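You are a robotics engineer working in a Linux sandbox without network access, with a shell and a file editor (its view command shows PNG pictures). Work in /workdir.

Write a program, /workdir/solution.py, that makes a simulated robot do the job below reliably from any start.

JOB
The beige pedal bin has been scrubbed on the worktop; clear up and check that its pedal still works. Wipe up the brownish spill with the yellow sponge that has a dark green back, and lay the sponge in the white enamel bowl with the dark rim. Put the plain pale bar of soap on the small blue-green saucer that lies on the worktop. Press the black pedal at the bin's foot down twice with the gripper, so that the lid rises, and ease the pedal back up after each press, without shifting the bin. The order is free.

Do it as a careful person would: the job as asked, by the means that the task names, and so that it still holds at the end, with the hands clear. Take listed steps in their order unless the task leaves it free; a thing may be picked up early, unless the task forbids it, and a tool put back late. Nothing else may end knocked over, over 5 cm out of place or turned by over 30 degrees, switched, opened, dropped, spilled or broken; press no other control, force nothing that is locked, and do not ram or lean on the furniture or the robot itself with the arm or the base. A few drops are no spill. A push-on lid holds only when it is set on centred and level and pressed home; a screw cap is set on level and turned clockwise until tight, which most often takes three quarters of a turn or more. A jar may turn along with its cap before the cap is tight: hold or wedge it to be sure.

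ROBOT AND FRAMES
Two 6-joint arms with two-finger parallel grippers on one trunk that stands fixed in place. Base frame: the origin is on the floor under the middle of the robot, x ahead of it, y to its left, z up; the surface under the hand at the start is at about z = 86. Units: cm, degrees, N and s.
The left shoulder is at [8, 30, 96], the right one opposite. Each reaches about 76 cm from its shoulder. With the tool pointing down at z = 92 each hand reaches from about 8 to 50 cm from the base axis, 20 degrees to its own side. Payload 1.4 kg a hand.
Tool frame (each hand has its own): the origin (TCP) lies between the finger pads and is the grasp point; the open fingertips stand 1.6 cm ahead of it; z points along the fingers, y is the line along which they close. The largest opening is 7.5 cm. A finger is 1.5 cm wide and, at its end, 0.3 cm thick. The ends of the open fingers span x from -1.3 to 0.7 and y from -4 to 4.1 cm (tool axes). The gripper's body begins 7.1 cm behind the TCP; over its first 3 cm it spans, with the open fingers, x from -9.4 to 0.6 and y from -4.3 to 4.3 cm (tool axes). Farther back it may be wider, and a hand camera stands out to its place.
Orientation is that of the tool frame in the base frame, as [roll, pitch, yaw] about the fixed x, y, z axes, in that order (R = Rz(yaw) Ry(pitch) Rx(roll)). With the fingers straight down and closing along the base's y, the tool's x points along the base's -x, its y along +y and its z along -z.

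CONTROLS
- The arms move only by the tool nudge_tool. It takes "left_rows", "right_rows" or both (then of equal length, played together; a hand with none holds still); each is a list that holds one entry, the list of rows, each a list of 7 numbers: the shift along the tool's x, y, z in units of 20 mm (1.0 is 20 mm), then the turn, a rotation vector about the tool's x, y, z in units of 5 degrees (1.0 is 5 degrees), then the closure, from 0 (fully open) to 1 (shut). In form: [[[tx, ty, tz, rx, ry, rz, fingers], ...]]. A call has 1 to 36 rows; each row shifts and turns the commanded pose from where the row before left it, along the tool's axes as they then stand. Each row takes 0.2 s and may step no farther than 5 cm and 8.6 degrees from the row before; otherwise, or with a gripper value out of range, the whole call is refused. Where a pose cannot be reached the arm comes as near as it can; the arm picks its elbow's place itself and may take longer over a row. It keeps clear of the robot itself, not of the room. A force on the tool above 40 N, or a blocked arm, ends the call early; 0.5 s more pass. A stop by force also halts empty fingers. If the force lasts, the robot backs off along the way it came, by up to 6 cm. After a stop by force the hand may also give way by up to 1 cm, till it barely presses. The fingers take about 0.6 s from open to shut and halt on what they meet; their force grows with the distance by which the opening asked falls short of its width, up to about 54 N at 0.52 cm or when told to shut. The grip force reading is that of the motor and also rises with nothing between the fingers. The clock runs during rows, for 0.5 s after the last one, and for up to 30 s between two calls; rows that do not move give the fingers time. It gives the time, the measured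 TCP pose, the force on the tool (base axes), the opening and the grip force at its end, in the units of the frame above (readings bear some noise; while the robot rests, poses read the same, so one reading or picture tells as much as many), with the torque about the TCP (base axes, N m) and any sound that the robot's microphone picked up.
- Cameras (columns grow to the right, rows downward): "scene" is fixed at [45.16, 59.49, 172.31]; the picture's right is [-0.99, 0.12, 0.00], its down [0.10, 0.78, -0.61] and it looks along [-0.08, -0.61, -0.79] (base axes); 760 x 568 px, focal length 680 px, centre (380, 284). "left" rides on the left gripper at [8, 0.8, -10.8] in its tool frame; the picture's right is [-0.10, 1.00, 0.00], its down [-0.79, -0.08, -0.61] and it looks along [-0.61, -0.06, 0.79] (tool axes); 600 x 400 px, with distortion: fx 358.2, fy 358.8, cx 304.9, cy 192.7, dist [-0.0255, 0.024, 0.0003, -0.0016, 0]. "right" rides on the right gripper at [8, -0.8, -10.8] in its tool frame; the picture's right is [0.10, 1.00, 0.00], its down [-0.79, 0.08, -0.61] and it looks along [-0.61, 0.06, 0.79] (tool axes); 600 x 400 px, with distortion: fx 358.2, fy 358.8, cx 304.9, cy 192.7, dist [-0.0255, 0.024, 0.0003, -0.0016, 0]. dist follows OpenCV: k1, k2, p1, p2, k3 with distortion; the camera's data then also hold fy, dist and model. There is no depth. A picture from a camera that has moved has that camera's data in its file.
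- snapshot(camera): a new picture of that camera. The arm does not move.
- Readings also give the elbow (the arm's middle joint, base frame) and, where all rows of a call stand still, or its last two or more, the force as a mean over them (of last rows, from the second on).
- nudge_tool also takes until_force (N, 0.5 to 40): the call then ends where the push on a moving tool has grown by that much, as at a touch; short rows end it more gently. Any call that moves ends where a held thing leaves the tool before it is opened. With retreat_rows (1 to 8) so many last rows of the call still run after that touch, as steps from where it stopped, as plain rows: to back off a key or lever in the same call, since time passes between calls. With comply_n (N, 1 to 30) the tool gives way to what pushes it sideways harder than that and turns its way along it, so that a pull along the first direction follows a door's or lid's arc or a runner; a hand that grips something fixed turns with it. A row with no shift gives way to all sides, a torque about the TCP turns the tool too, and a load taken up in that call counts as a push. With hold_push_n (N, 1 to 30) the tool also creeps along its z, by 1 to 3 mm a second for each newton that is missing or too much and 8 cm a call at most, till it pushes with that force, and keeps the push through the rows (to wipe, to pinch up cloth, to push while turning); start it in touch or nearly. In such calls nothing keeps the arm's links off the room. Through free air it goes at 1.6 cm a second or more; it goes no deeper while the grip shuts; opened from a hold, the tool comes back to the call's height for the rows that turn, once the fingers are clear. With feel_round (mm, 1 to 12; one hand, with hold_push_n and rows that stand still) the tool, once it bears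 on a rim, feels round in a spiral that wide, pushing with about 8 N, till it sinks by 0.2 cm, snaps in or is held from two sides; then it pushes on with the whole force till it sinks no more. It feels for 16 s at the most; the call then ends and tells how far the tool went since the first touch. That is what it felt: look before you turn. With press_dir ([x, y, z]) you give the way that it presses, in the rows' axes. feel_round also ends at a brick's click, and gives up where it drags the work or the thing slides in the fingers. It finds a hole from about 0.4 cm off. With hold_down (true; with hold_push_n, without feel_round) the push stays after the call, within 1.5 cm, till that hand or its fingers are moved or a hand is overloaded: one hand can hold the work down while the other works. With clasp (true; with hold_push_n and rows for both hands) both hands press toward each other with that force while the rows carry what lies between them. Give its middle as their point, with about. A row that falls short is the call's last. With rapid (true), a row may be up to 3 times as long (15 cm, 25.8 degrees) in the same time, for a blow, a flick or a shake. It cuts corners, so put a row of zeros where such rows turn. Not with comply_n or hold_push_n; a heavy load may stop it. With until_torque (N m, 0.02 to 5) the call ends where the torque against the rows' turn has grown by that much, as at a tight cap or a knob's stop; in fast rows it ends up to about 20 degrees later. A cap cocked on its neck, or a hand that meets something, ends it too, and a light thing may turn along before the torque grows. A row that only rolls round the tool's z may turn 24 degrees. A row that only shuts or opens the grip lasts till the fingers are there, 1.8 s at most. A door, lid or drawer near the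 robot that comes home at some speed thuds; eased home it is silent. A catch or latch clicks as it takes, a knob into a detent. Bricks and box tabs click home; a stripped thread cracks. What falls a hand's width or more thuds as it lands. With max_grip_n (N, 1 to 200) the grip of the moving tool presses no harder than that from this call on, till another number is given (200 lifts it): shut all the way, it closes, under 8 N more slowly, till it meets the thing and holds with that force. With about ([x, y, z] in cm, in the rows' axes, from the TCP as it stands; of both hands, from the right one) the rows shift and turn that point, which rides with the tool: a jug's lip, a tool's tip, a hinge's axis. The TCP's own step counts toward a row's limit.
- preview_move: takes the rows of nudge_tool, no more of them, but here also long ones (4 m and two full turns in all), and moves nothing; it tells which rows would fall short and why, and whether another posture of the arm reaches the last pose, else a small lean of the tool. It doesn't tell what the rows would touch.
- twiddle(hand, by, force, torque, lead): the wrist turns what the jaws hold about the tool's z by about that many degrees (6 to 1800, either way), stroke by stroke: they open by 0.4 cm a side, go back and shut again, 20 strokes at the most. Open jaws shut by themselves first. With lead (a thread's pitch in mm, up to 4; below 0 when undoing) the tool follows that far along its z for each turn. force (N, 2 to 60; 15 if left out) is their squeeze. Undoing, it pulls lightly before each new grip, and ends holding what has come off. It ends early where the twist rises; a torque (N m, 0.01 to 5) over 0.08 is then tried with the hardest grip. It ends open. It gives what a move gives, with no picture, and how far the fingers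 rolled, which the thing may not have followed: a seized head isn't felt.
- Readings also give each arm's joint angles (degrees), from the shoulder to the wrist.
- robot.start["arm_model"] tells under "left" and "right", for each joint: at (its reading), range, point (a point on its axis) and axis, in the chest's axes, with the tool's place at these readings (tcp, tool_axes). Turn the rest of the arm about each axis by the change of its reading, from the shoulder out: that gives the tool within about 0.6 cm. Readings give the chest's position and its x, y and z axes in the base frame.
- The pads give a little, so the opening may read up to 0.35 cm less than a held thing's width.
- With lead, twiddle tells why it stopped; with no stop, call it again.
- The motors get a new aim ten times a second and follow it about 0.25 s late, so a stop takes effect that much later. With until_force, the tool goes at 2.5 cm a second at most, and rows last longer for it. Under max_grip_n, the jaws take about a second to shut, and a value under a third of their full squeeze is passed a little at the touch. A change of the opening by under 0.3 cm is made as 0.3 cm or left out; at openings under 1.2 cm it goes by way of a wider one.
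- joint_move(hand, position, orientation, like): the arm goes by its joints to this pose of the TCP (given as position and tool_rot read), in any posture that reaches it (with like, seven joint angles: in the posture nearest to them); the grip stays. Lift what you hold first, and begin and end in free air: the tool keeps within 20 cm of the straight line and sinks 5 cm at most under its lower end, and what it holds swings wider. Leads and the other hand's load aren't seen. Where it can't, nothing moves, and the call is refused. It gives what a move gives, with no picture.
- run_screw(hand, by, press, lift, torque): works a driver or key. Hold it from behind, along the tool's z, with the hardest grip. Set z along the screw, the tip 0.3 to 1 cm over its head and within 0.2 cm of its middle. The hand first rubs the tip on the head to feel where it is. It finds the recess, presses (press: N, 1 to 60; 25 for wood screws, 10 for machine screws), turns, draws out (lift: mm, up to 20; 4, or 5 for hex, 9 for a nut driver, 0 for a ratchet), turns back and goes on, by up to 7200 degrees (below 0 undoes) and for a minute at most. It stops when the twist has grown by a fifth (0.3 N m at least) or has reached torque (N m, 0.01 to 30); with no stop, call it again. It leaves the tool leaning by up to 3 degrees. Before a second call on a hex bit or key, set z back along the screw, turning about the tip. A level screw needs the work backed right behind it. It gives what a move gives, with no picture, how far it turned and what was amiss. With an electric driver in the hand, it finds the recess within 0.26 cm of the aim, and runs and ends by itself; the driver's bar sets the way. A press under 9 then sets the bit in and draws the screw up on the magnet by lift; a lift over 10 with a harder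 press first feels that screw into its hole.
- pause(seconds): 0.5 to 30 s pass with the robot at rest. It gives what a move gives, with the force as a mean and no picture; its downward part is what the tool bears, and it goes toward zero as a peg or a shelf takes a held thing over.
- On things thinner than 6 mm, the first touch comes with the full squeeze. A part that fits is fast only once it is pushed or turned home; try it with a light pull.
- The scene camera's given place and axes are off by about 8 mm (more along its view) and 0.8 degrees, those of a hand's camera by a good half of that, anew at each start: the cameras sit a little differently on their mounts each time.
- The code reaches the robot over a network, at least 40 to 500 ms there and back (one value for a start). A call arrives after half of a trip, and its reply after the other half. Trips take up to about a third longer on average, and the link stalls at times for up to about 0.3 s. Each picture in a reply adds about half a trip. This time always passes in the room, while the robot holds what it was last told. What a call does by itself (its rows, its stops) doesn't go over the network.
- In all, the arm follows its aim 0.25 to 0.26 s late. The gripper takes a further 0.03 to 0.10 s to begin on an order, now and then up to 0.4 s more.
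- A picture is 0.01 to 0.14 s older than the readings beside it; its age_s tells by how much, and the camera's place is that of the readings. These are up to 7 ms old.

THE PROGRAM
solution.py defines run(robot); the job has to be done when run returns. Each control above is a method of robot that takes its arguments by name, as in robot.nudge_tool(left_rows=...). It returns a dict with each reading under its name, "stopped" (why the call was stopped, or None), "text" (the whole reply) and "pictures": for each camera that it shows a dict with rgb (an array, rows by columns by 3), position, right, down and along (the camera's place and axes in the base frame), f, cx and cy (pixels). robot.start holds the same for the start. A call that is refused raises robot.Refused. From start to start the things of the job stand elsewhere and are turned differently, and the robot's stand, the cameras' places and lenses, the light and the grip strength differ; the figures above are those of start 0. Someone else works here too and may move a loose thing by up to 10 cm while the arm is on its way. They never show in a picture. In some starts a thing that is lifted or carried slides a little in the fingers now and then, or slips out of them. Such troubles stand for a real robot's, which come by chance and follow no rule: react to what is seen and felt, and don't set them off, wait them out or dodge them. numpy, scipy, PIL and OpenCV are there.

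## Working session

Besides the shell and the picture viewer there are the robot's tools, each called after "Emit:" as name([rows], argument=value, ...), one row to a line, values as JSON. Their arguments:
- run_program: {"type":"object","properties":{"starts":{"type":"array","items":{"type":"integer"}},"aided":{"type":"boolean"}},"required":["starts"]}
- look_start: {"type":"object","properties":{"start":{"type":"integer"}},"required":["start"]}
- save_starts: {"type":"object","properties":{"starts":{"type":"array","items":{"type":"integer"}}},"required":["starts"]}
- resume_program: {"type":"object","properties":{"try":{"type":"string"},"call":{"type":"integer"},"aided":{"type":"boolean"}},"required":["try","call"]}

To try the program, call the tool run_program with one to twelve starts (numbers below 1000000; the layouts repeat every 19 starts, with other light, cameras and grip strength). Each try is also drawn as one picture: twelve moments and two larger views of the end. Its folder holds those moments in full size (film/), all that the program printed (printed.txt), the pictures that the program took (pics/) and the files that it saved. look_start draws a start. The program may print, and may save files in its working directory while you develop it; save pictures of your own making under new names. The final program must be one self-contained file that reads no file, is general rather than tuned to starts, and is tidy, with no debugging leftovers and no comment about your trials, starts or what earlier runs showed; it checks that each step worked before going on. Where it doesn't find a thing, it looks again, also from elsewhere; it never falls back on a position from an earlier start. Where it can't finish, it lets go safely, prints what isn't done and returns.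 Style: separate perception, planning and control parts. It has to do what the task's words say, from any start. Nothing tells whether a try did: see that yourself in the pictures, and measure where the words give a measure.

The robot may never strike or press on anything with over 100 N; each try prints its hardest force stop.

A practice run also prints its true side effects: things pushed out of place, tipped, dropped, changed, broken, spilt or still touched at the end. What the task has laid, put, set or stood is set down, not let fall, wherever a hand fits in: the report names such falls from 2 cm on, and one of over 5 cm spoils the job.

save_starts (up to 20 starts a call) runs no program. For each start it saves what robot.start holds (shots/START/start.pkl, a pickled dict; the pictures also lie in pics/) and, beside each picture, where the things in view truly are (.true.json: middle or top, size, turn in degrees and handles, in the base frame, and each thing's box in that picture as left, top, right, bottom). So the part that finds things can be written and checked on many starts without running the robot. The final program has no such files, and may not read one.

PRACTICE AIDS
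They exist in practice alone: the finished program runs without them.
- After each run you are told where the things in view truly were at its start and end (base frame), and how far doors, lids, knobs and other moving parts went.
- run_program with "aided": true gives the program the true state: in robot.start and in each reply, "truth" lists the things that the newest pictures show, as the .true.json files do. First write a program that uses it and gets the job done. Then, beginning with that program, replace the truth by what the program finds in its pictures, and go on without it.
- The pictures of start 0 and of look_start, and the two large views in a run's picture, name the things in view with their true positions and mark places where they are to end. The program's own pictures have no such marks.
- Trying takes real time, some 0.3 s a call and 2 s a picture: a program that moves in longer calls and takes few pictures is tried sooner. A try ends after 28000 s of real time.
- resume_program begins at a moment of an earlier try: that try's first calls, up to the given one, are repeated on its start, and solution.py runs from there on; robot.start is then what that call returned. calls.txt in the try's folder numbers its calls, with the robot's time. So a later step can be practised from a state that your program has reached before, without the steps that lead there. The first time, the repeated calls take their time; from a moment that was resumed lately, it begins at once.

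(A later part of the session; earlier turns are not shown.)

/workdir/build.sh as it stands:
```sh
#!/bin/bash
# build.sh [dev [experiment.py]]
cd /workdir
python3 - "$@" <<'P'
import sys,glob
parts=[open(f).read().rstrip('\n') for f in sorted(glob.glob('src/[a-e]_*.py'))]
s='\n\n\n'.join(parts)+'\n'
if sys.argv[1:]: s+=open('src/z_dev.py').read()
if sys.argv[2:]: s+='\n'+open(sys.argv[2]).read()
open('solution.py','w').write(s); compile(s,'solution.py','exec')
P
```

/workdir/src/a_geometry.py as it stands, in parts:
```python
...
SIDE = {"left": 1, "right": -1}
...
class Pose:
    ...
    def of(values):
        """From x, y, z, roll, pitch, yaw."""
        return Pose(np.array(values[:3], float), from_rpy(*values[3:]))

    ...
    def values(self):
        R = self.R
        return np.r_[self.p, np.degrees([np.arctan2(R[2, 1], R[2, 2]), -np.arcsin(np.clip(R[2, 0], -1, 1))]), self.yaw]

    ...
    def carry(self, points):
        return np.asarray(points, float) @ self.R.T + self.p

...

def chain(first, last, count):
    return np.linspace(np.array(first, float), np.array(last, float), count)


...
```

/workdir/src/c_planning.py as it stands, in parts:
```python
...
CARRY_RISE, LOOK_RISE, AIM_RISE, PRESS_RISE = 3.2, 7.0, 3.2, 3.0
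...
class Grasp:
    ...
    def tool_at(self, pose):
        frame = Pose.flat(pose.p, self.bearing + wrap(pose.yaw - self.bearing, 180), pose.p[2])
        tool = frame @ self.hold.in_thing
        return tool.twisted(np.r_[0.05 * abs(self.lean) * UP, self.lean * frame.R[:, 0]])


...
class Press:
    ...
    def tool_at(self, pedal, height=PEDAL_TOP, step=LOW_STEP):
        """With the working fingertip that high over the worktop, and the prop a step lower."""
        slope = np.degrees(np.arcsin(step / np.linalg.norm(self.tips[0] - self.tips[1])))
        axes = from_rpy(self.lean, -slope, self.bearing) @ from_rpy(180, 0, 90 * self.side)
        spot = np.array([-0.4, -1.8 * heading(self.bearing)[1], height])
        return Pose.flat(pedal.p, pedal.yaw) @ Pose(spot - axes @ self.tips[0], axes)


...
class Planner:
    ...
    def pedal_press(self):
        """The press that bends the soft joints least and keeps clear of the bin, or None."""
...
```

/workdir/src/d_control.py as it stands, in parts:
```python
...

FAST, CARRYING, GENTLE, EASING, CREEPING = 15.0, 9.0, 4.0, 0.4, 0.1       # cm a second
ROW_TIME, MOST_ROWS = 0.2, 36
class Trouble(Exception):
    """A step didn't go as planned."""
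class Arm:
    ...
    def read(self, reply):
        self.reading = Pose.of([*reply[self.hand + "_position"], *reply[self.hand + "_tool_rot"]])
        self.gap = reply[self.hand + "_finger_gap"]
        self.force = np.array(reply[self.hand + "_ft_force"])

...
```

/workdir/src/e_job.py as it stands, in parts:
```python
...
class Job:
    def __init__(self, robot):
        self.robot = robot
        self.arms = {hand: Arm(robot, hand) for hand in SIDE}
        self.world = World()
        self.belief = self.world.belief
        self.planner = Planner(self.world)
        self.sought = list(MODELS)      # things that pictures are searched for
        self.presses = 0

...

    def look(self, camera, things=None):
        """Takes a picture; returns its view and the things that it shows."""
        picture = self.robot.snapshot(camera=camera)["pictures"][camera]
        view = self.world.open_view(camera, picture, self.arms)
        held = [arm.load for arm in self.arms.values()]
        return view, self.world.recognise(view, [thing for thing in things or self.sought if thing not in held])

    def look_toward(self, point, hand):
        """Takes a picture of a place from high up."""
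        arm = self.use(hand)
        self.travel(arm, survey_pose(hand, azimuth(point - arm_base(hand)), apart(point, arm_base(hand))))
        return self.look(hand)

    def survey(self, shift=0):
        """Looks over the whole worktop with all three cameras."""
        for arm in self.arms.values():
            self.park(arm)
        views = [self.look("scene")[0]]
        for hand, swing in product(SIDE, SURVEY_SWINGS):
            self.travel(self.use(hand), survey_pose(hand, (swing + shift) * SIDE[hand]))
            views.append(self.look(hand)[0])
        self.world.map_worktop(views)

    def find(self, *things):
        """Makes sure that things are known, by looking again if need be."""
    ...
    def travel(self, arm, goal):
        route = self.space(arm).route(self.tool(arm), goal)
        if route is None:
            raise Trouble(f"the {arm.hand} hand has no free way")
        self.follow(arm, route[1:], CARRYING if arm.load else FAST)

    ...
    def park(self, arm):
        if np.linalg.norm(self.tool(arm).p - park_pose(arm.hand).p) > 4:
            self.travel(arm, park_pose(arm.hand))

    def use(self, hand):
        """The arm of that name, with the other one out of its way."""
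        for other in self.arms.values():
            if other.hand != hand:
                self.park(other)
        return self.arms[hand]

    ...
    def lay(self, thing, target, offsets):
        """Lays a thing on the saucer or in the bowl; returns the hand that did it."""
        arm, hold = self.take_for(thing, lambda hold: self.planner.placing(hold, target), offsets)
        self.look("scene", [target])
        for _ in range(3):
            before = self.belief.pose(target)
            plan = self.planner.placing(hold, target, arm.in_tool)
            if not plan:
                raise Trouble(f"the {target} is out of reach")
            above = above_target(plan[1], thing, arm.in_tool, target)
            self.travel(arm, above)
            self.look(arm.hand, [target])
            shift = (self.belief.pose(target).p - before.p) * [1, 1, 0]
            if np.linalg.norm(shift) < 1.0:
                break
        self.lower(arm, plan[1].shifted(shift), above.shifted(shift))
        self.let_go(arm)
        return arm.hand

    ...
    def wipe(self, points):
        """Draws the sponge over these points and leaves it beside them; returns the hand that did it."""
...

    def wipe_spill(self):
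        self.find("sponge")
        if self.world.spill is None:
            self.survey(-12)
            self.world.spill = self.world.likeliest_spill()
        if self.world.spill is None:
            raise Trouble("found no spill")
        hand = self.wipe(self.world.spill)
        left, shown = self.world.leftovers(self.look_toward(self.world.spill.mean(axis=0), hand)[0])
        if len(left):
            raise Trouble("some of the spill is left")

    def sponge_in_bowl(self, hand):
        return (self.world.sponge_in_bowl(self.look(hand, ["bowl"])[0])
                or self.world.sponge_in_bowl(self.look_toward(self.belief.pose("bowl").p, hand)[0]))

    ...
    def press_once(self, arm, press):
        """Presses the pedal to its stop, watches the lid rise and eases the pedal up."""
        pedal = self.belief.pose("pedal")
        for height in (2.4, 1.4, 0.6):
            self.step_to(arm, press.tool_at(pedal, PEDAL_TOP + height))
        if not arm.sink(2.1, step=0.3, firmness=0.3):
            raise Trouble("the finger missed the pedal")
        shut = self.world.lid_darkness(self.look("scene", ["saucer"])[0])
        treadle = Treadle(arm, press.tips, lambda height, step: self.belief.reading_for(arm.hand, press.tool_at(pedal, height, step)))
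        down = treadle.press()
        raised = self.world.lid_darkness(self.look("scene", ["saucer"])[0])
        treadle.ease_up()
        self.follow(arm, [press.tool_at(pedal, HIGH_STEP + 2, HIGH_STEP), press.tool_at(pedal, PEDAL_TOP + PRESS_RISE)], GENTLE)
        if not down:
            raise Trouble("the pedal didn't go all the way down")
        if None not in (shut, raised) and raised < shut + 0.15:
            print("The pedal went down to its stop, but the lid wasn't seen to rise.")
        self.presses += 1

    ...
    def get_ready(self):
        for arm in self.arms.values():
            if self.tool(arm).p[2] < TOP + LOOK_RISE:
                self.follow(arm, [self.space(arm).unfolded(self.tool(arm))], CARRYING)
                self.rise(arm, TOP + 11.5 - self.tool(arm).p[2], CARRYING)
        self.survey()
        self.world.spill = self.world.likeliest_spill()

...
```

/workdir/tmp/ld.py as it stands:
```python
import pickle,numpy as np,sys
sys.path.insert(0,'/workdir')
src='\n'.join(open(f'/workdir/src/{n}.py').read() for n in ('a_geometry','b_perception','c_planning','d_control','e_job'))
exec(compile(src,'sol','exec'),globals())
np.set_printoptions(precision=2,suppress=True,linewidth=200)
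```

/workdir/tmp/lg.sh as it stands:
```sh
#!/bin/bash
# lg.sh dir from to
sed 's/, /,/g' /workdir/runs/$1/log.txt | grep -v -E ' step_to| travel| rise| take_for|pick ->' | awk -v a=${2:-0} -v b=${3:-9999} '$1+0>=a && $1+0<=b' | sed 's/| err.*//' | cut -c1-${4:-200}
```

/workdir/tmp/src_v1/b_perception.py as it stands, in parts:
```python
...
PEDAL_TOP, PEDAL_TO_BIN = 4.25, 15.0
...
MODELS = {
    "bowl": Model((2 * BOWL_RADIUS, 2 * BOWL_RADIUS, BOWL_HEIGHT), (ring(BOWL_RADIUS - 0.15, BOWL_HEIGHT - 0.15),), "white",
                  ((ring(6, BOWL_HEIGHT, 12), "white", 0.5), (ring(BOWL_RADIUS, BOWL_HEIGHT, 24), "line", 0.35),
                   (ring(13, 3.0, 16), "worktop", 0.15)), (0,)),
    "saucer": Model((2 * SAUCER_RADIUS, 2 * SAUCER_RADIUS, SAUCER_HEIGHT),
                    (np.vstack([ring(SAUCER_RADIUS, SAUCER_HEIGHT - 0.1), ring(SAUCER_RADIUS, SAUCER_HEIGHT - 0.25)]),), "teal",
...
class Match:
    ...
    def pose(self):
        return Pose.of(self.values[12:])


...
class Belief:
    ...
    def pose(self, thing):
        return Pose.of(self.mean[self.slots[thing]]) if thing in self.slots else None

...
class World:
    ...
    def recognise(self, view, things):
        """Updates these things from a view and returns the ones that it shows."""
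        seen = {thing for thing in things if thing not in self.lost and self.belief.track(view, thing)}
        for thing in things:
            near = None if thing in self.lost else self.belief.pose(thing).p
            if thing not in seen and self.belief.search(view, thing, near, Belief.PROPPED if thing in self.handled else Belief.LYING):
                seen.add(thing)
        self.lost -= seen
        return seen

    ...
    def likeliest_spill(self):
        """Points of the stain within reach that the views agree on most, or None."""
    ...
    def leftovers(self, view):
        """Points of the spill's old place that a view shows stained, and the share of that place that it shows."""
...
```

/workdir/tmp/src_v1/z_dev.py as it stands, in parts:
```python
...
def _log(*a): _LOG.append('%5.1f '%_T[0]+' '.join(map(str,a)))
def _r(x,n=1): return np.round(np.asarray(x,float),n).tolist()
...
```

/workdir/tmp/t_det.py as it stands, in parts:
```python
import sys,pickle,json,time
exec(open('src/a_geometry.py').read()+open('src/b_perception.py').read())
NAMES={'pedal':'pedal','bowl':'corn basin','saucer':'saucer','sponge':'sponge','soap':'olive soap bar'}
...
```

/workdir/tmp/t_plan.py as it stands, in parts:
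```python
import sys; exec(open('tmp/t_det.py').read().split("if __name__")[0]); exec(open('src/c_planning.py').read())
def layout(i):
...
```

View /workdir/runs/025_start0/film.png

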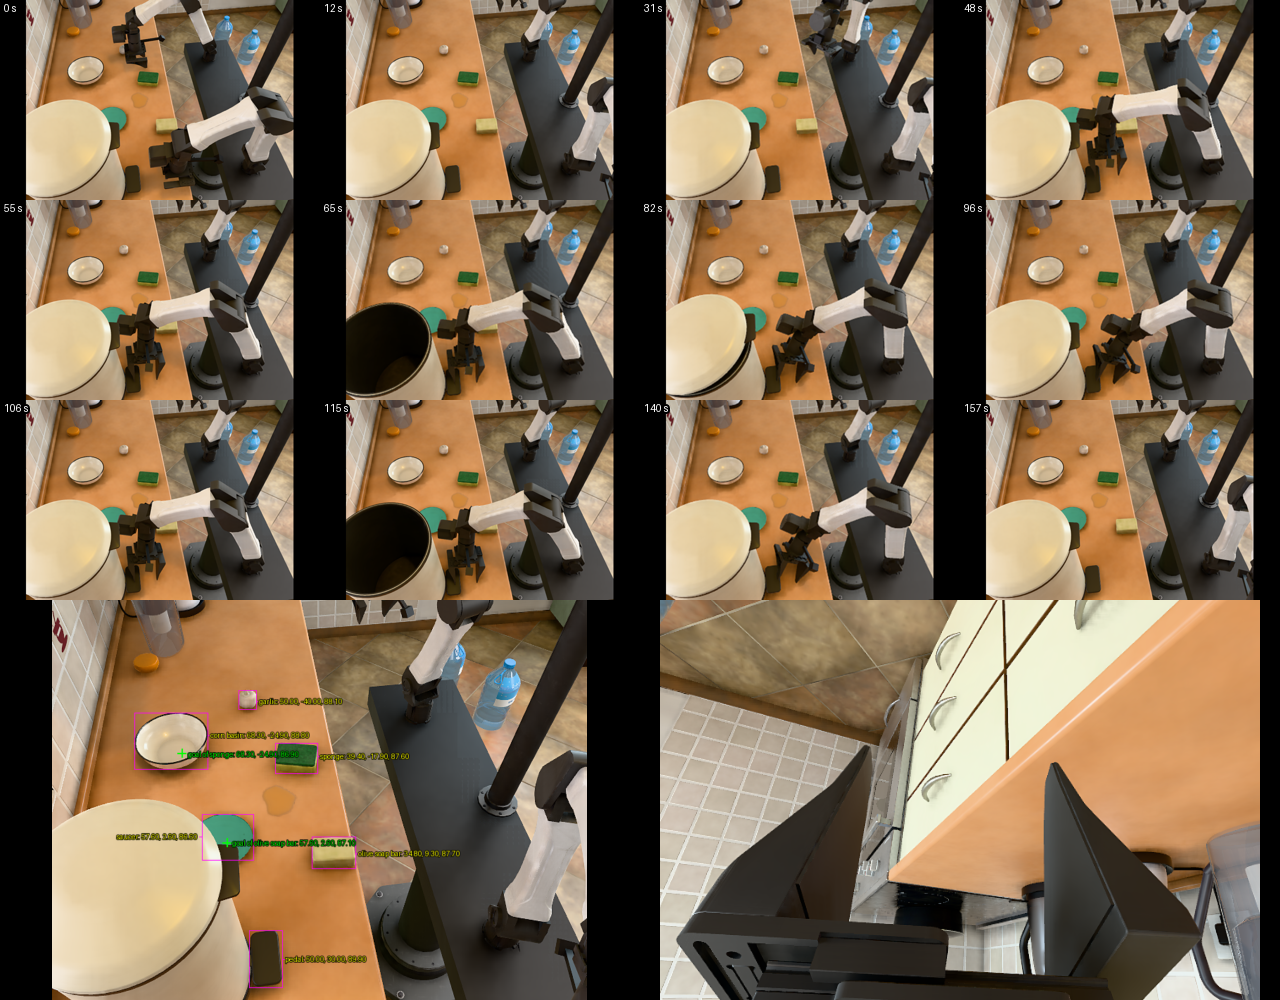

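```bash
cd /workdir && tmp/lg.sh 025_start0 40 200 170
```

```text
 40.1   #21 r n10 [15.06,-53.27,101.94] lag [-16.55,-14.49,-4.91] [-5.1,-4.7,-49.9] f [1.1,-1.2,1.4] gap 7.5 0.1 
 47.7   #22 l n34 [44.99,30.4,94.4] lag [30.35,-22.59,-7.36] [19.0,62.7,-144.8] f [-5.2,1.3,-0.1] gap 7.5 0.1 
 47.7 #23 look left ['pedal'] pedal[50.3,29.8,86.0,-0.2] 
 47.7 press_once left .
 48.9   #24 l n1 [45.6,30.68,94.25] lag [0.25,0.27,-0.11] [0.6,-0.9,0.2] f [-5.2,0.8,-0.3] gap 7.5 0.1 
 49.9   #25 l n2 [45.79,30.67,93.45] lag [-0.02,-0.1,-0.64] [-0.6,-0.4,0.1] f [0.3,-1.0,2.4] gap 7.5 0.0 
 51.0   #26 l n2 [45.55,30.72,92.32] lag [-0.11,-0.12,-0.65] [-0.4,0.0,0.1] f [3.4,-1.7,1.2] gap 7.5 0.1 
 51.8   #27 l n1 [45.57,30.71,92.16] lag [0.25,-0.2,0.31] [-0.7,-0.9,0.2] f [0.3,-0.1,1.9] gap 7.5 0.1 
 52.7   #28 l n1 [45.46,30.75,91.83] lag [0.14,-0.16,0.28] [-0.6,-0.8,0.2] f [0.3,0.2,1.5] gap 7.5 0.0 
 53.6   #29 l n1 [45.55,30.72,91.47] lag [0.23,-0.19,0.22] [-0.6,-0.8,0.2] f [1.3,-0.9,1.2] gap 7.5 0.1 
 54.4   #30 l n1 [45.56,30.73,91.45] lag [0.24,-0.18,0.5] [-0.6,-0.8,0.2] f [1.0,-1.1,2.9] gap 7.5 0.1 
 54.4 #31 look scene ['saucer'] saucer[57.7,2.4,86.0,0.0] 
 54.4 lid_darkness => 0.0
 56.4   #32 l n5 [45.47,30.63,91.26] lag [0.15,-0.28,0.61] [-0.7,-0.4,-0.1] f [-3.6,-0.5,10.0] gap 7.5 0.0 
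 57.2   #33 l n1 [45.43,30.65,91.23] lag [1.76,0.62,3.45] [3.4,-6.4,0.2] f [-2.6,0.0,10.8] gap 7.5 0.1 
 58.1   #34 l n1 [45.45,30.63,91.19] lag [2.11,0.77,3.92] [4.1,-7.6,0.1] f [0.3,-0.9,13.1] gap 7.5 0.1 
 58.9   #35 l n1 [45.4,30.63,91.1] lag [2.41,0.93,4.33] [5.1,-8.7,0.1] f [0.9,-2.0,14.4] gap 7.5 0.0 
 59.8   #36 l n1 [45.38,30.65,91.01] lag [2.75,1.12,4.73] [5.8,-9.8,-0.0] f [-0.4,-1.4,14.1] gap 7.5 0.0 
 60.6   #37 l n1 [45.39,30.61,90.75] lag [3.12,1.25,4.95] [6.6,-10.9,-0.1] f [-0.5,0.1,15.6] gap 7.5 0.1 
 61.5   #38 l n1 [45.33,30.62,90.37] lag [3.1,1.25,5.06] [6.6,-10.5,-0.2] f [0.0,-0.2,15.1] gap 7.5 0.2 
 62.3   #39 l n1 [45.33,30.62,89.65] lag [3.48,1.42,4.8] [7.4,-11.5,-0.3] f [-0.2,0.1,13.9] gap 7.5 0.0 
 63.2   #40 l n1 [45.37,30.6,88.61] lag [3.57,1.39,4.25] [7.4,-11.4,-0.3] f [1.5,-0.1,12.1] gap 7.5 0.3 ['heard: click']
 64.0   #41 l n1 [45.41,30.62,88.39] lag [3.65,1.4,4.51] [7.3,-11.3,-0.3] f [0.3,-0.9,15.0] gap 7.5 0.1 
 64.9   #42 l n1 [45.44,30.61,88.35] lag [3.73,1.38,4.96] [7.4,-11.5,-0.3] f [2.5,-1.6,17.2] gap 7.5 0.0 
 64.9 #43 look scene ['saucer'] saucer[57.7,2.4,86.0,-0.0] 
 64.9 lid_darkness => 1.0
 66.5   #44 l n3 [45.56,30.57,88.25] lag [3.9,1.33,5.35] [7.8,-13.4,0.7] f [-1.6,-3.7,15.3] gap 7.48 0.2 
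 74.4   #45 l n36 [44.9,30.47,88.7] lag [1.0,1.0,5.15] [6.1,-21.8,-1.2] f [-0.9,-3.1,14.9] gap 7.5 0.1 
 82.2   #46 l n36 [44.8,30.47,88.92] lag [3.01,0.52,5.14] [5.6,-15.2,0.1] f [-1.3,-2.6,15.1] gap 7.5 0.1 
 90.1   #47 l n36 [44.71,30.37,89.05] lag [3.33,0.24,5.4] [5.8,-16.0,-0.0] f [-1.1,-3.6,17.3] gap 7.43 0.0 ['heard: thud']
 93.5   #48 l n14 [44.61,30.34,89.09] lag [3.4,0.01,5.62] [5.8,-12.7,0.4] f [-1.9,-4.4,18.4] gap 7.41 0.0 
 96.0   #49 l n9 [45.32,30.7,89.43] lag [4.12,0.29,6.04] [4.7,-14.0,2.3] f [-6.1,2.7,3.7] gap 7.5 0.0 
 98.6   #50 l n10 [45.53,30.49,95.15] lag [0.25,-0.36,6.38] [-0.4,32.0,0.8] f [-8.3,2.3,-0.6] gap 7.5 0.0 
 98.6 #51 look left ['pedal'] pedal[50.3,29.8,86.0,-0.3] 
 98.6 press_once left .
100.0   #52 l n2 [45.61,30.63,94.44] lag [0.16,-0.12,-0.29] [0.1,-0.6,0.1] f [-2.5,0.9,1.1] gap 7.5 0.1 
101.0   #53 l n2 [45.44,30.78,93.2] lag [0.08,-0.23,-0.55] [0.2,-0.5,0.2] f [-0.5,0.1,3.3] gap 7.5 0.0 
102.1   #54 l n2 [45.48,30.76,92.34] lag [0.29,-0.37,-0.13] [0.3,-1.0,-0.0] f [1.2,0.4,2.2] gap 7.5 0.1 
102.9   #55 l n1 [45.47,30.76,92.0] lag [0.28,-0.33,0.37] [0.3,-0.8,0.2] f [0.0,-0.4,1.3] gap 7.5 0.0 
103.8   #56 l n1 [45.42,30.82,91.66] lag [0.23,-0.27,0.33] [0.3,-0.8,0.1] f [0.7,-0.8,1.9] gap 7.5 0.0 
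104.6   #57 l n1 [45.48,30.75,91.47] lag [0.29,-0.34,0.44] [0.3,-0.9,0.1] f [2.5,-1.3,1.4] gap 7.5 0.0 
105.5   #58 l n1 [45.49,30.82,91.4] lag [0.3,-0.27,0.67] [0.3,-0.9,0.2] f [0.3,-0.9,4.1] gap 7.5 0.0 
106.3   #59 l n1 [45.5,30.82,91.38] lag [0.31,-0.27,0.95] [0.6,-1.0,0.1] f [0.3,-1.3,3.8] gap 7.5 0.1 
106.3 #60 look scene ['saucer'] saucer[57.7,2.4,86.0,-0.1] 
106.3 lid_darkness => 0.0
108.3   #61 l n5 [45.41,30.73,91.23] lag [0.22,-0.36,1.1] [0.4,-0.8,0.0] f [0.8,-1.5,12.0] gap 7.5 0.0 
109.2   #62 l n1 [45.4,30.73,91.2] lag [1.92,0.5,3.9] [4.3,-6.9,0.2] f [0.1,-1.8,12.6] gap 7.5 0.1 
110.1   #63 l n1 [45.3,30.74,91.08] lag [2.17,0.68,4.28] [5.1,-7.9,0.2] f [-3.4,-0.2,12.4] gap 7.5 0.0 
111.0   #64 l n1 [45.32,30.73,90.98] lag [2.55,0.83,4.67] [5.8,-9.0,0.2] f [-2.9,-1.3,15.5] gap 7.5 0.1 
111.8   #65 l n1 [45.37,30.71,90.71] lag [2.96,0.98,4.87] [6.6,-10.0,0.1] f [-1.8,-1.9,15.6] gap 7.5 0.1 
112.7   #66 l n1 [45.27,30.7,90.11] lag [2.9,0.96,4.76] [6.5,-9.8,0.0] f [-0.7,-0.7,14.2] gap 7.5 0.0 
113.6   #67 l n1 [45.26,30.73,89.49] lag [3.27,1.15,4.61] [7.3,-11.1,0.0] f [-0.3,0.2,14.0] gap 7.5 0.0 
114.4   #68 l n1 [45.3,30.74,88.5] lag [3.35,1.16,4.11] [7.2,-10.7,-0.0] f [0.7,-0.5,12.1] gap 7.5 0.0 ['heard: click']
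115.3   #69 l n1 [45.36,30.69,88.34] lag [3.45,1.1,4.44] [6.9,-10.8,0.1] f [0.3,-1.8,15.4] gap 7.5 0.1 
115.3 #70 look scene ['saucer'] saucer[57.7,2.4,86.0,-0.1] 
115.3 lid_darkness => 1.0
116.8   #71 l n3 [45.46,30.67,88.22] lag [3.6,1.07,4.8] [7.7,-12.7,1.0] f [-3.2,-2.6,16.3] gap 7.48 0.1 
124.7   #72 l n36 [44.81,30.54,88.69] lag [1.1,0.87,5.59] [7.2,-22.0,-0.8] f [-0.8,-4.4,17.5] gap 7.5 0.6 
132.6   #73 l n36 [44.72,30.54,88.88] lag [3.17,0.4,5.57] [6.4,-14.9,0.2] f [-2.8,-3.3,17.9] gap 7.5 0.2 
140.4   #74 l n36 [44.63,30.46,89.02] lag [3.5,0.13,5.85] [7.0,-16.2,0.1] f [-3.0,-2.2,17.7] gap 7.41 0.0 
143.8   #75 l n14 [44.53,30.39,89.06] lag [3.58,-0.13,6.07] [7.0,-13.2,0.2] f [-3.2,-4.5,19.9] gap 7.41 0.0 
146.3   #76 l n9 [45.07,30.43,89.4] lag [4.13,-0.17,6.5] [5.9,-13.6,1.6] f [-5.5,-1.8,6.1] gap 7.5 0.1 
149.2   #77 l n11 [45.6,30.2,95.11] lag [0.45,-0.83,6.87] [1.0,31.9,0.6] f [-4.8,1.5,-1.4] gap 7.5 0.0 
156.7   #78 l n34 [14.66,52.47,102.23] lag [-30.78,21.72,7.46] [-18.6,-64.2,144.2] f [2.6,3.4,3.3] gap 7.5 0.1 
```

```bash
cd /workdir && cat > tmp/x_pedal.py <<'P'
def experiment(self):
    global CREEPING
    self.get_ready()
    press = self.planner.pedal_press(); arm = self.use(press.hand)
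    self.travel(arm, press.tool_at(self.belief.pose("pedal"), PEDAL_TOP + PRESS_RISE))
    self.look(arm.hand, ["pedal"]); out=[]
    for CREEPING in (0.2,0.06,0.03)*3:
        m=len(_REC); self.press_once(arm, press)
        out.append((CREEPING,[('%.2f'%np.subtract(*Pose.of([*r['left_position'],*r['left_tool_rot']]).carry(press.tips)[:,2])) for _,_,r in _REC[m:] if 'thud' in str(r.get('heard'))]))
    print(out); self.look(arm.hand, ["pedal"])
P
./build.sh dev tmp/x_pedal.py
```

```text
(no output)
```

Emit:
run_program(starts=[14,0], aided=true)

```text
start 14: the program ran to its end; ended at 614 s after 266 calls; force stops 0; side effects: sponge was laid on the spill, not wiped over it; picture: runs/026_start14/film.png
truly, at the start (base frame, cm): sponge middle [42.3, -2.9, 87.6]; corn basin middle [70.2, -7.4, 88.8], turned 6.0 degrees; olive soap bar middle [46.9, 23.5, 87.7], turned 161.0 degrees; saucer middle [78.1, 24.5, 86.6], turned -49.0 degrees; pedal middle [55.0, 50.0, 89.9], turned to -0.0 degrees (shut 0.0, open 6.0); garlic middle [55.0, -20.0, 88.1], turned -90.0 degrees; odds drawer middle [55.5, -35.0, 70.8], slid to 0.0 (shut 0.0, open 35.1); towel drawer middle [55.5, 10.6, 70.9], slid to 0.0 (shut 0.0, open 35.1); pedal bin middle [70.0, 50.0, 103.2], turned -90.0 degrees; utensil drawer middle [55.4, 58.7, 70.8], slid to 0.0 (shut 0.0, open 35.1)
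truly, at the end (base frame, cm): sponge middle [42.3, -2.9, 87.6]; corn basin middle [70.2, -7.4, 88.8], turned 6.0 degrees; olive soap bar middle [46.9, 23.5, 87.7], turned 161.0 degrees; saucer middle [78.1, 24.5, 86.6], turned -49.0 degrees; pedal middle [55.0, 49.9, 89.9], turned to -0.0 degrees (shut 0.0, open 6.0); pedal bin middle [70.0, 50.0, 103.2], turned -90.0 degrees; utensil drawer middle [55.4, 58.7, 70.8], slid to 0.0 (shut 0.0, open 35.1); pedal bin lid middle [69.9, 50.0, 122.3], turned to -0.0 degrees (shut 0.0, open 94.0)
truly, parts that move: pedal turns from 0 (shut) to 6 (open) degrees: -0 at the start, -0 to 6.5 on the way, -0 at the end; odds drawer slides from 0 (shut) to 351 (open) mm: 0 at the start, 0 to 0 on the way, 0 at the end; towel drawer slides from 0 (shut) to 351 (open) mm: 0 at the start, 0 to 0 on the way, 0 at the end; utensil drawer slides from 0 (shut) to 351 (open) mm: 0 at the start, 0 to 0 on the way, 0 at the end; pedal bin lid turns from 0 (shut) to 94 (open) degrees: -0 at the start, -0 to 35.5 on the way, -0 at the end
ss_once
    self.follow(arm, [press.tool_at(pedal, HIGH_STEP + 2, HIGH_STEP), press.tool_at(pedal, PEDAL_TOP + PRESS_RISE)], GENTLE)
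    ~~~~~~~~~~~^^^^^^^^^^^^^^^^^^^^^^^^^^^^^^^^^^^^^^^^^^^^^^^^^^^^^^^^^^^^^^^^^^^^^^^^^^^^^^^^^^^^^^^^^^^^^^^^^^^^^^^^^^^^^
  File "solution.py", line 1329, in follow
    arm.follow([self.belief.reading_for(arm.hand, pose) for pose in poses], speed)
    ~~~~~~~~~~^^^^^^^^^^^^^^^^^^^^^^^^^^^^^^^^^^^^^^^^^^^^^^^^^^^^^^^^^^^^^^^^^^^^
  File "solution.py", line 1194, in follow
    self.send([line[leg].twisted(twists[leg] * (mark - leg)) for mark, leg in zip(marks, legs)], **options)
    ~~~~~~~~~^^^^^^^^^^^^^^^^^^^^^^^^^^^^^^^^^^^^^^^^^^^^^^^^^^^^^^^^^^^^^^^^^^^^^^^^^^^^^^^^^^^^^^^^^^^^^^
  File "solution.py", line 1184, in send
    raise Trouble(f"the {self.hand} arm didn't get where it was sent")
<run_path>.Trouble: the left arm didn't get where it was sent

cpu 8 heard ['click', 'thud', 'click', 'thud', 'click', 'thud', 'click', 'thud', 'click', 'thud', 'click', 'click', 'click', 'thud'] ["614.4 TROUBLE the left arm didn't get where it was sent"]

start 0: the program ran to its end; ended at 667 s after 292 calls; force stops 0; side effects: sponge was laid on the spill, not wiped over it; picture: runs/026_start0/film.png
truly, at the start (base frame, cm): sponge middle [39.4, -17.9, 87.6]; corn basin middle [68.3, -24.9, 88.8], turned -4.0 degrees; olive soap bar middle [34.8, 9.3, 87.7], turned 176.0 degrees; saucer middle [57.6, 2.6, 86.6], turned 4.0 degrees; pedal middle [50.0, 30.0, 89.9], turned to -0.0 degrees (shut 0.0, open 6.0); garlic middle [50.0, -40.0, 88.1], turned -90.0 degrees; utensil drawer middle [50.4, 38.7, 70.8], slid to 0.0 (shut 0.0, open 35.1); towel drawer middle [50.5, -9.4, 70.9], slid to 0.0 (shut 0.0, open 35.1); pedal bin middle [65.0, 30.0, 103.2], turned -90.0 degrees
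truly, at the end (base frame, cm): sponge middle [39.4, -17.9, 87.6]; corn basin middle [68.3, -24.9, 88.8], turned -4.0 degrees; olive soap bar middle [34.8, 9.3, 87.7], turned 176.0 degrees; saucer middle [57.6, 2.6, 86.6], turned 4.0 degrees; pedal middle [50.0, 30.0, 89.9], turned to -0.0 degrees (shut 0.0, open 6.0); pedal bin middle [65.0, 30.0, 103.2], turned -90.0 degrees; pedal bin lid middle [64.9, 30.0, 122.3], turned to -0.0 degrees (shut 0.0, open 94.0); garlic middle [50.0, -40.0, 88.1], turned -90.0 degrees
truly, parts that move: pedal turns from 0 (shut) to 6 (open) degrees: -0 at the start, -0 to 6.5 on the way, -0 at the end; utensil drawer slides from 0 (shut) to 351 (open) mm: 0 at the start, 0 to 0 on the way, 0 at the end; towel drawer slides from 0 (shut) to 351 (open) mm: 0 at the start, 0 to 0 on the way, 0 at the end; pedal bin lid turns from 0 (shut) to 94 (open) degrees: -0 at the start, -0 to 33.5 on the way, -0 at the end; odds drawer slides from 0 (shut) to 351 (open) mm: 0 at the start, 0 to 0 on the way, 0 at the end
ss_once
    self.follow(arm, [press.tool_at(pedal, HIGH_STEP + 2, HIGH_STEP), press.tool_at(pedal, PEDAL_TOP + PRESS_RISE)], GENTLE)
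    ~~~~~~~~~~~^^^^^^^^^^^^^^^^^^^^^^^^^^^^^^^^^^^^^^^^^^^^^^^^^^^^^^^^^^^^^^^^^^^^^^^^^^^^^^^^^^^^^^^^^^^^^^^^^^^^^^^^^^^^^
  File "solution.py", line 1329, in follow
    arm.follow([self.belief.reading_for(arm.hand, pose) for pose in poses], speed)
    ~~~~~~~~~~^^^^^^^^^^^^^^^^^^^^^^^^^^^^^^^^^^^^^^^^^^^^^^^^^^^^^^^^^^^^^^^^^^^^
  File "solution.py", line 1194, in follow
    self.send([line[leg].twisted(twists[leg] * (mark - leg)) for mark, leg in zip(marks, legs)], **options)
    ~~~~~~~~~^^^^^^^^^^^^^^^^^^^^^^^^^^^^^^^^^^^^^^^^^^^^^^^^^^^^^^^^^^^^^^^^^^^^^^^^^^^^^^^^^^^^^^^^^^^^^^
  File "solution.py", line 1184, in send
    raise Trouble(f"the {self.hand} arm didn't get where it was sent")
<run_path>.Trouble: the left arm didn't get where it was sent

cpu 8 heard ['click', 'click', 'thud', 'click', 'thud', 'click', 'thud', 'click', 'click', 'thud', 'click', 'thud', 'click', 'thud', 'click', 'thud'] ["667.1 TROUBLE the left arm didn't get where it was sent"]
```

```bash
cd /workdir && cat > tmp/t_th.py <<'P'
exec(open('/workdir/tmp/ld.py').read())
run=sys.argv[1]; side=int(sys.argv[2])
rec=pickle.load(open(f'/workdir/runs/{run}/rec.pkl','rb'))
tips=np.array([[.5,3.75*side,1.6],[.5,-4.05*side,1.6]]); line=''
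for i,(n,k,r) in enumerate(rec):
    if n=='nudge_tool' and 'left_rows' in k and i>24:
        N=len(k['left_rows'][0]); p=Pose.of([*r['left_position'],*r['left_tool_rot']]).carry(tips)
        h=str(r.get('heard'))
        if 'click' in h: print(line); line=f'#{i} '
        if N>=12 or 'thud' in h: line+=' %.2f%s'%(p[0,2]-p[1,2],'T' if 'thud' in h else '')
print(line)
P
python3 tmp/t_th.py 026_start0 -1;  python3 tmp/t_th.py 026_start14 -1; tmp/lg.sh 026_start0 590 700 150
```

```text
#40  -3.20 -4.51
#64  -3.01 -3.46 -3.96 -4.30T -4.62
#93  -3.01 -3.17 -3.32 -3.51 -3.75 -3.97 -4.15T -4.24 -4.34 -4.45
#127  -3.29 -4.56T -1.03
#154  -3.12 -3.57 -4.03 -4.28 -4.61 -0.96
#184  -3.05 -3.22 -3.40 -3.61 -3.86 -4.06 -4.18T -4.29 -4.47 -4.55 -1.01
#219  -3.26 -4.56T -1.01
#247  -3.09 -3.56 -4.05 -4.30T -4.68 -1.05
#276  -2.91 -3.06 -3.31 -3.48 -3.72 -3.87 -4.16T -4.22 -4.35 -4.41 -1.03

#42  3.48 4.76T 5.29
#68  3.29 3.70 4.13 4.59T 4.86 5.19
#97  3.26 3.48 3.64 3.79 3.90 4.12 4.30 4.50 4.68T 4.68 5.11
#131  3.54 4.80T 5.32
#159  3.39 3.83 4.28 4.62T 4.91 5.27
#190  3.35 3.47 3.65 3.80 4.03 4.26 4.43 4.60 4.73 4.78 5.29
#227  3.57 4.82 5.38 1.14
#254  3.32 3.74 4.19 4.56T 4.83 5.27
595.3   #281 l n36 [44.54,30.22,88.72] lag [1.36,-1.87,4.92] [2.9,-19.5,-1.6] f [1.3,-0.9,11.2] gap 7.5 0.4 
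603.1   #282 l n36 [44.53,30.17,88.77] lag [3.36,-2.32,4.82] [1.9,-8.9,-0.3] f [-0.6,-0.5,10.8] gap 7.5 0.2 
611.0   #283 l n36 [44.55,30.18,88.85] lag [3.51,-2.36,4.94] [1.9,-9.6,-0.0] f [1.1,-0.6,10.2] gap 7.5 0.1 
618.8   #284 l n36 [44.56,30.18,88.9] lag [3.65,-2.41,5.03] [1.8,-9.8,0.1] f [-1.3,-0.4,10.6] gap 7.5 0.6 
626.7   #285 l n36 [44.59,30.17,88.96] lag [3.79,-2.48,5.13] [1.6,-10.4,0.4] f [0.1,-1.3,10.4] gap 7.5 0.3 
634.5   #286 l n36 [44.61,30.16,89.0] lag [3.91,-2.54,5.23] [1.5,-10.3,0.6] f [-0.5,-1.0,10.8] gap 7.5 0.1 
642.4   #287 l n36 [44.66,30.16,89.11] lag [4.02,-2.6,5.39] [1.0,-11.3,0.6] f [2.2,-0.4,8.7] gap 7.5 0.8 ['heard: thud']
650.2   #288 l n36 [44.61,30.12,89.09] lag [4.01,-2.69,5.43] [1.0,-10.3,-0.0] f [1.3,-2.7,11.2] gap 7.46 0.1 
658.1   #289 l n36 [44.56,30.1,89.1] lag [3.98,-2.77,5.49] [1.3,-9.8,-0.6] f [0.4,-2.0,11.1] gap 7.46 0.0 
661.6   #290 l n14 [44.53,30.08,89.12] lag [3.95,-2.85,5.58] [1.3,-8.6,-0.6] f [0.8,-2.0,11.2] gap 7.43 0.0 
664.0   #291 l n9 [45.85,30.21,90.32] lag [5.27,-2.74,6.8] [1.0,-13.6,1.2] f [-0.8,1.1,-0.7] gap 7.5 0.1 
667.1   #292 l n12 [46.72,27.85,96.83] lag [2.0,-5.7,7.77] [-4.5,33.2,-1.7] f [-0.6,0.1,-0.7] gap 7.5 0.0 
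667.1 TROUBLE the left arm didn't get where it was sent
667.1 Traceback (most recent call last):
```

```bash
cd /workdir && grep -n "" runs/025_start0/calls.txt | sed -n 44,50p | cut -c1-150; python3 - <<'P'
import pickle,numpy as np
rec=pickle.load(open('/workdir/runs/025_start0/rec.pkl','rb'))
rows=rec[47][1]['left_rows'][0]
print(len(rows),rows[0])
open('/workdir/tmp/x_fine.py','w').write(f'''
def experiment(self):
    tips=np.array([[.5,-3.75,1.6],[.5,4.05,1.6]])
    for row in {np.round(rows,6).tolist()}:
        r=self.robot.nudge_tool(left_rows=[[row]]); p=Pose.of([*r['left_position'],*r['left_tool_rot']]).carry(tips)
        _log('XX',_r(p[:,2],2),_r(p[:,0],2),r['left_joint angles'],r['left_ft_force'],r['left_finger_gap'],r.get('heard') or '')
''')
P
./build.sh dev tmp/x_fine.py
```

```text
44:44 66.5 s nudge_tool
45:45 74.4 s nudge_tool
46:46 82.2 s nudge_tool
47:47 90.1 s nudge_tool
48:48 93.5 s nudge_tool
49:49 96.0 s nudge_tool
50:50 98.6 s nudge_tool
36 [0.002377592763675551, -0.0050548903679583645, 0.0018194564485654041, -0.025214506211082333, 0.001423059148319359, -0.0061767167463059785, 0.0]
```

Emit:
resume_program(try="025_start0", call=46, aided=true)

```text
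start 0: the program ran to its end; ended at 113 s after 36 calls; force stops 0; side effects: sponge was laid on the spill, not wiped over it; picture: runs/027_start0/film.png
truly, at the start (base frame, cm): sponge middle [39.4, -17.9, 87.6]; corn basin middle [68.3, -24.9, 88.8], turned -4.0 degrees; olive soap bar middle [34.8, 9.3, 87.7], turned 176.0 degrees; saucer middle [57.6, 2.6, 86.6], turned 4.0 degrees; pedal middle [50.0, 30.0, 89.9], turned to -0.0 degrees (shut 0.0, open 6.0); garlic middle [50.0, -40.0, 88.1], turned -90.0 degrees; utensil drawer middle [50.4, 38.7, 70.8], slid to 0.0 (shut 0.0, open 35.1); towel drawer middle [50.5, -9.4, 70.9], slid to 0.0 (shut 0.0, open 35.1); pedal bin middle [65.0, 30.0, 103.2], turned -90.0 degrees
truly, at the end (base frame, cm): sponge middle [39.4, -17.9, 87.6]; corn basin middle [68.3, -24.9, 88.8], turned -4.0 degrees; olive soap bar middle [34.8, 9.3, 87.7], turned 176.0 degrees; saucer middle [57.6, 2.6, 86.6], turned 4.0 degrees; pedal middle [50.0, 30.0, 89.9], turned to -0.0 degrees (shut 0.0, open 6.0); pedal bin middle [65.0, 30.0, 103.2], turned -90.0 degrees; utensil drawer middle [50.4, 38.7, 70.8], slid to 0.0 (shut 0.0, open 35.1); pedal bin lid middle [64.9, 30.0, 122.3], turned to -0.0 degrees (shut 0.0, open 94.0); garlic middle [50.0, -40.0, 88.1], turned -90.0 degrees; towel drawer middle [50.5, -9.4, 70.9], slid to 0.0 (shut 0.0, open 35.1)
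truly, parts that move: pedal turns from 0 (shut) to 6 (open) degrees: -0 at the start, -0 to 6.5 on the way, -0 at the end; utensil drawer slides from 0 (shut) to 351 (open) mm: 0 at the start, 0 to 0 on the way, 0 at the end; towel drawer slides from 0 (shut) to 351 (open) mm: 0 at the start, 0 to 0 on the way, 0 at the end; pedal bin lid turns from 0 (shut) to 94 (open) degrees: -0 at the start, -0 to 25.5 on the way, -0 at the end
cpu 0 heard ['thud'] []
```

```bash
cd /workdir; grep XX runs/027_start0/log.txt | sed 's/, /,/g'
```

```text
 83.1 XX [86.02,89.79] [42.1,48.94] [18.2,18.6,0.0,117.9,23.8,122.9,-71.3] [-1.1,-2.7,15.4] 7.5 
 83.9 XX [86.02,89.79] [42.1,48.94] [18.2,18.6,0.0,117.9,23.8,122.9,-71.3] [-2.0,-3.3,15.1] 7.5 
 84.8 XX [86.02,89.79] [42.1,48.94] [18.2,18.6,0.0,117.9,23.8,122.9,-71.3] [-1.1,-2.8,15.9] 7.5 
 85.6 XX [86.02,89.88] [42.14,48.92] [18.4,18.4,0.0,118.5,22.9,123.5,-71.1] [-1.8,-2.8,14.9] 7.5 
 86.5 XX [86.02,89.88] [42.14,48.92] [18.4,18.4,0.0,118.5,22.9,123.5,-71.1] [-1.5,-2.7,15.3] 7.5 
 87.3 XX [86.02,89.88] [42.14,48.92] [18.4,18.4,0.0,118.5,22.8,123.5,-71.1] [-1.3,-2.5,15.6] 7.5 
 88.2 XX [86.02,89.88] [42.14,48.92] [18.4,18.4,0.0,118.5,22.8,123.5,-71.1] [-0.7,-2.8,15.3] 7.5 
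 89.0 XX [86.01,89.92] [42.17,48.93] [18.4,18.2,0.0,119.0,22.1,123.5,-71.3] [-1.6,-3.0,14.6] 7.5 
 89.9 XX [86.01,89.92] [42.17,48.93] [18.4,18.2,0.0,119.0,22.1,123.5,-71.3] [-2.1,-2.0,14.8] 7.5 
 90.8 XX [86.0,89.96] [42.21,48.93] [18.3,17.9,0.0,119.4,21.4,123.5,-71.3] [-2.5,-3.0,15.4] 7.5 
 91.6 XX [86.0,89.96] [42.21,48.93] [18.4,17.9,0.0,119.5,21.4,123.5,-71.3] [-1.8,-2.6,15.4] 7.5 
 92.5 XX [86.0,89.96] [42.21,48.93] [18.4,17.9,0.0,119.5,21.4,123.5,-71.3] [-2.2,-3.3,14.9] 7.5 
 93.3 XX [86.0,90.06] [42.27,48.93] [18.5,17.6,0.0,120.2,20.2,123.9,-71.4] [-0.9,-3.1,15.8] 7.5 
 94.2 XX [86.0,90.06] [42.27,48.93] [18.5,17.6,0.0,120.2,20.2,123.9,-71.4] [-1.1,-3.6,15.4] 7.5 
 95.0 XX [86.0,90.06] [42.27,48.93] [18.5,17.6,0.0,120.2,20.1,123.9,-71.4] [-1.8,-2.6,15.6] 7.5 
 96.1 XX [86.0,90.09] [42.3,48.94] [18.5,17.5,0.0,120.5,19.7,123.9,-71.4] [-0.7,-3.8,15.7] 7.5 
 96.9 XX [86.0,90.09] [42.29,48.93] [18.5,17.5,0.0,120.5,19.6,123.9,-71.4] [-1.7,-2.1,14.4] 7.5 
 97.8 XX [86.0,90.15] [42.33,48.94] [18.6,17.5,0.0,120.8,19.1,124.3,-71.3] [-2.9,-2.4,15.3] 7.5 thud
 98.6 XX [86.0,90.16] [42.33,48.93] [18.6,17.4,0.0,120.8,19.0,124.3,-71.3] [-1.2,-2.8,14.7] 7.5 
 99.5 XX [86.0,90.16] [42.33,48.93] [18.6,17.4,0.0,120.8,19.0,124.3,-71.3] [-1.2,-2.3,14.4] 7.5 
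100.3 XX [85.99,90.17] [42.32,48.9] [18.6,17.2,0.0,121.2,18.6,124.3,-71.3] [0.3,-3.8,15.7] 7.5 
101.2 XX [85.99,90.17] [42.32,48.9] [18.6,17.2,0.0,121.2,18.6,124.3,-71.3] [-0.3,-2.7,15.5] 7.5 
102.0 XX [85.98,90.19] [42.31,48.88] [18.8,17.2,0.0,121.4,18.2,124.6,-71.3] [0.2,-2.8,14.8] 7.46 
102.9 XX [85.98,90.19] [42.31,48.88] [18.8,17.2,0.0,121.4,18.2,124.6,-71.3] [-0.3,-3.4,14.8] 7.46 
103.8 XX [85.98,90.19] [42.31,48.88] [18.8,17.2,0.0,121.4,18.2,124.6,-71.3] [1.2,-3.7,15.1] 7.46 
104.6 XX [85.97,90.19] [42.32,48.88] [18.8,17.2,0.0,121.6,18.0,124.6,-71.5] [-0.7,-4.5,15.3] 7.46 
105.5 XX [85.96,90.22] [42.31,48.84] [18.8,16.9,0.0,122.1,17.2,124.6,-71.7] [-0.2,-3.5,15.4] 7.43 
106.3 XX [85.95,90.19] [42.32,48.86] [18.8,16.9,0.0,122.2,17.2,124.6,-72.1] [0.1,-3.4,16.5] 7.43 
107.2 XX [85.95,90.19] [42.32,48.86] [18.8,16.9,0.0,122.2,17.2,124.6,-72.1] [0.0,-4.1,16.7] 7.43 
108.0 XX [85.94,90.2] [42.32,48.85] [18.8,16.7,0.0,122.5,16.8,124.6,-72.2] [-1.2,-4.1,16.7] 7.43 
108.9 XX [85.94,90.2] [42.32,48.85] [18.8,16.7,0.0,122.5,16.8,124.6,-72.2] [-1.3,-4.4,16.8] 7.43 
109.7 XX [85.95,90.23] [42.31,48.83] [19.0,16.7,0.0,122.7,16.3,125.0,-72.2] [-0.8,-2.5,16.2] 7.43 
110.6 XX [85.94,90.25] [42.32,48.82] [19.0,16.6,0.0,123.0,15.9,124.9,-72.4] [-1.5,-4.3,16.9] 7.43 
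111.4 XX [85.94,90.25] [42.32,48.82] [19.0,16.6,0.0,123.0,15.9,124.9,-72.4] [-1.1,-3.4,16.8] 7.41 
112.3 XX [85.95,90.26] [42.32,48.82] [19.0,16.6,0.0,123.0,15.9,124.9,-72.4] [-1.0,-4.3,16.1] 7.41 
113.1 XX [85.93,90.32] [42.32,48.76] [19.0,16.2,0.0,123.8,14.8,124.9,-72.5] [0.1,-3.6,16.5] 7.41 
```

```bash
cd /workdir
python3 - <<'P'
import re
def sub(path, old, new, count=1):
    s=open(path).read(); assert s.count(old)>=1, (path, old); open(path,'w').write(s.replace(old,new,count))
def between(path, a, b, new):
    s=open(path).read(); i=s.index(a); j=s.index(b,i) if b else len(s); open(path,'w').write(s[:i]+new+s[j:])
g='src/a_geometry.py'; b='src/b_perception.py'; c='src/c_planning.py'; d='src/d_control.py'; e='src/e_job.py'
sub(e,'''        self.sought = list(MODELS)      # things that pictures are searched for
''','')
sub(e,'def look(self, camera, things=None):','def look(self, camera, things=MODELS):')
sub(e,'for thing in things or self.sought if','for thing in things if')
sub(e,'self.look("scene", ["saucer"])[0]','self.look("scene", [])[0]',2)
sub(e,'''        self.look("scene", [target])
''','''        self.look("scene")
''')
between(e,'    def wipe_spill(self):','    def sponge_in_bowl','''    def spill_left(self, hand):
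        """Points of the spill that are still to be seen."""
        middle = self.world.spill.mean(axis=0)
        for look in (lambda: self.look_toward(middle, hand), lambda: self.look("scene"), lambda: self.look_toward(middle, other_hand(hand))):
            left, shown = self.world.leftovers(look()[0])
            if len(left) or shown > 0.7:
                break
        return left

    def wipe_spill(self):
        self.find("sponge")
        if self.world.spill is None:
            self.survey(-12)
            self.world.spill = self.world.likeliest_spill()
        if self.world.spill is None:
            raise Trouble("found no spill")
        if len(self.spill_left(self.wipe(self.world.spill))):
            raise Trouble("some of the spill is left")

''')
sub(g,'''def chain(first''','''def other_hand(hand):
    return next(other for other in SIDE if other != hand)


def chain(first''')
between(e,'        for other in self.arms.values():\n            if other.hand != hand:','        return self.arms[hand]','        self.park(self.arms[other_hand(hand)])\n')
sub(d,'0.4, 0.1 ','0.4, 0.12 ')
P
cat >> src/z_dev.py <<'P'
P
./build.sh dev
```

```text
(no output)
```

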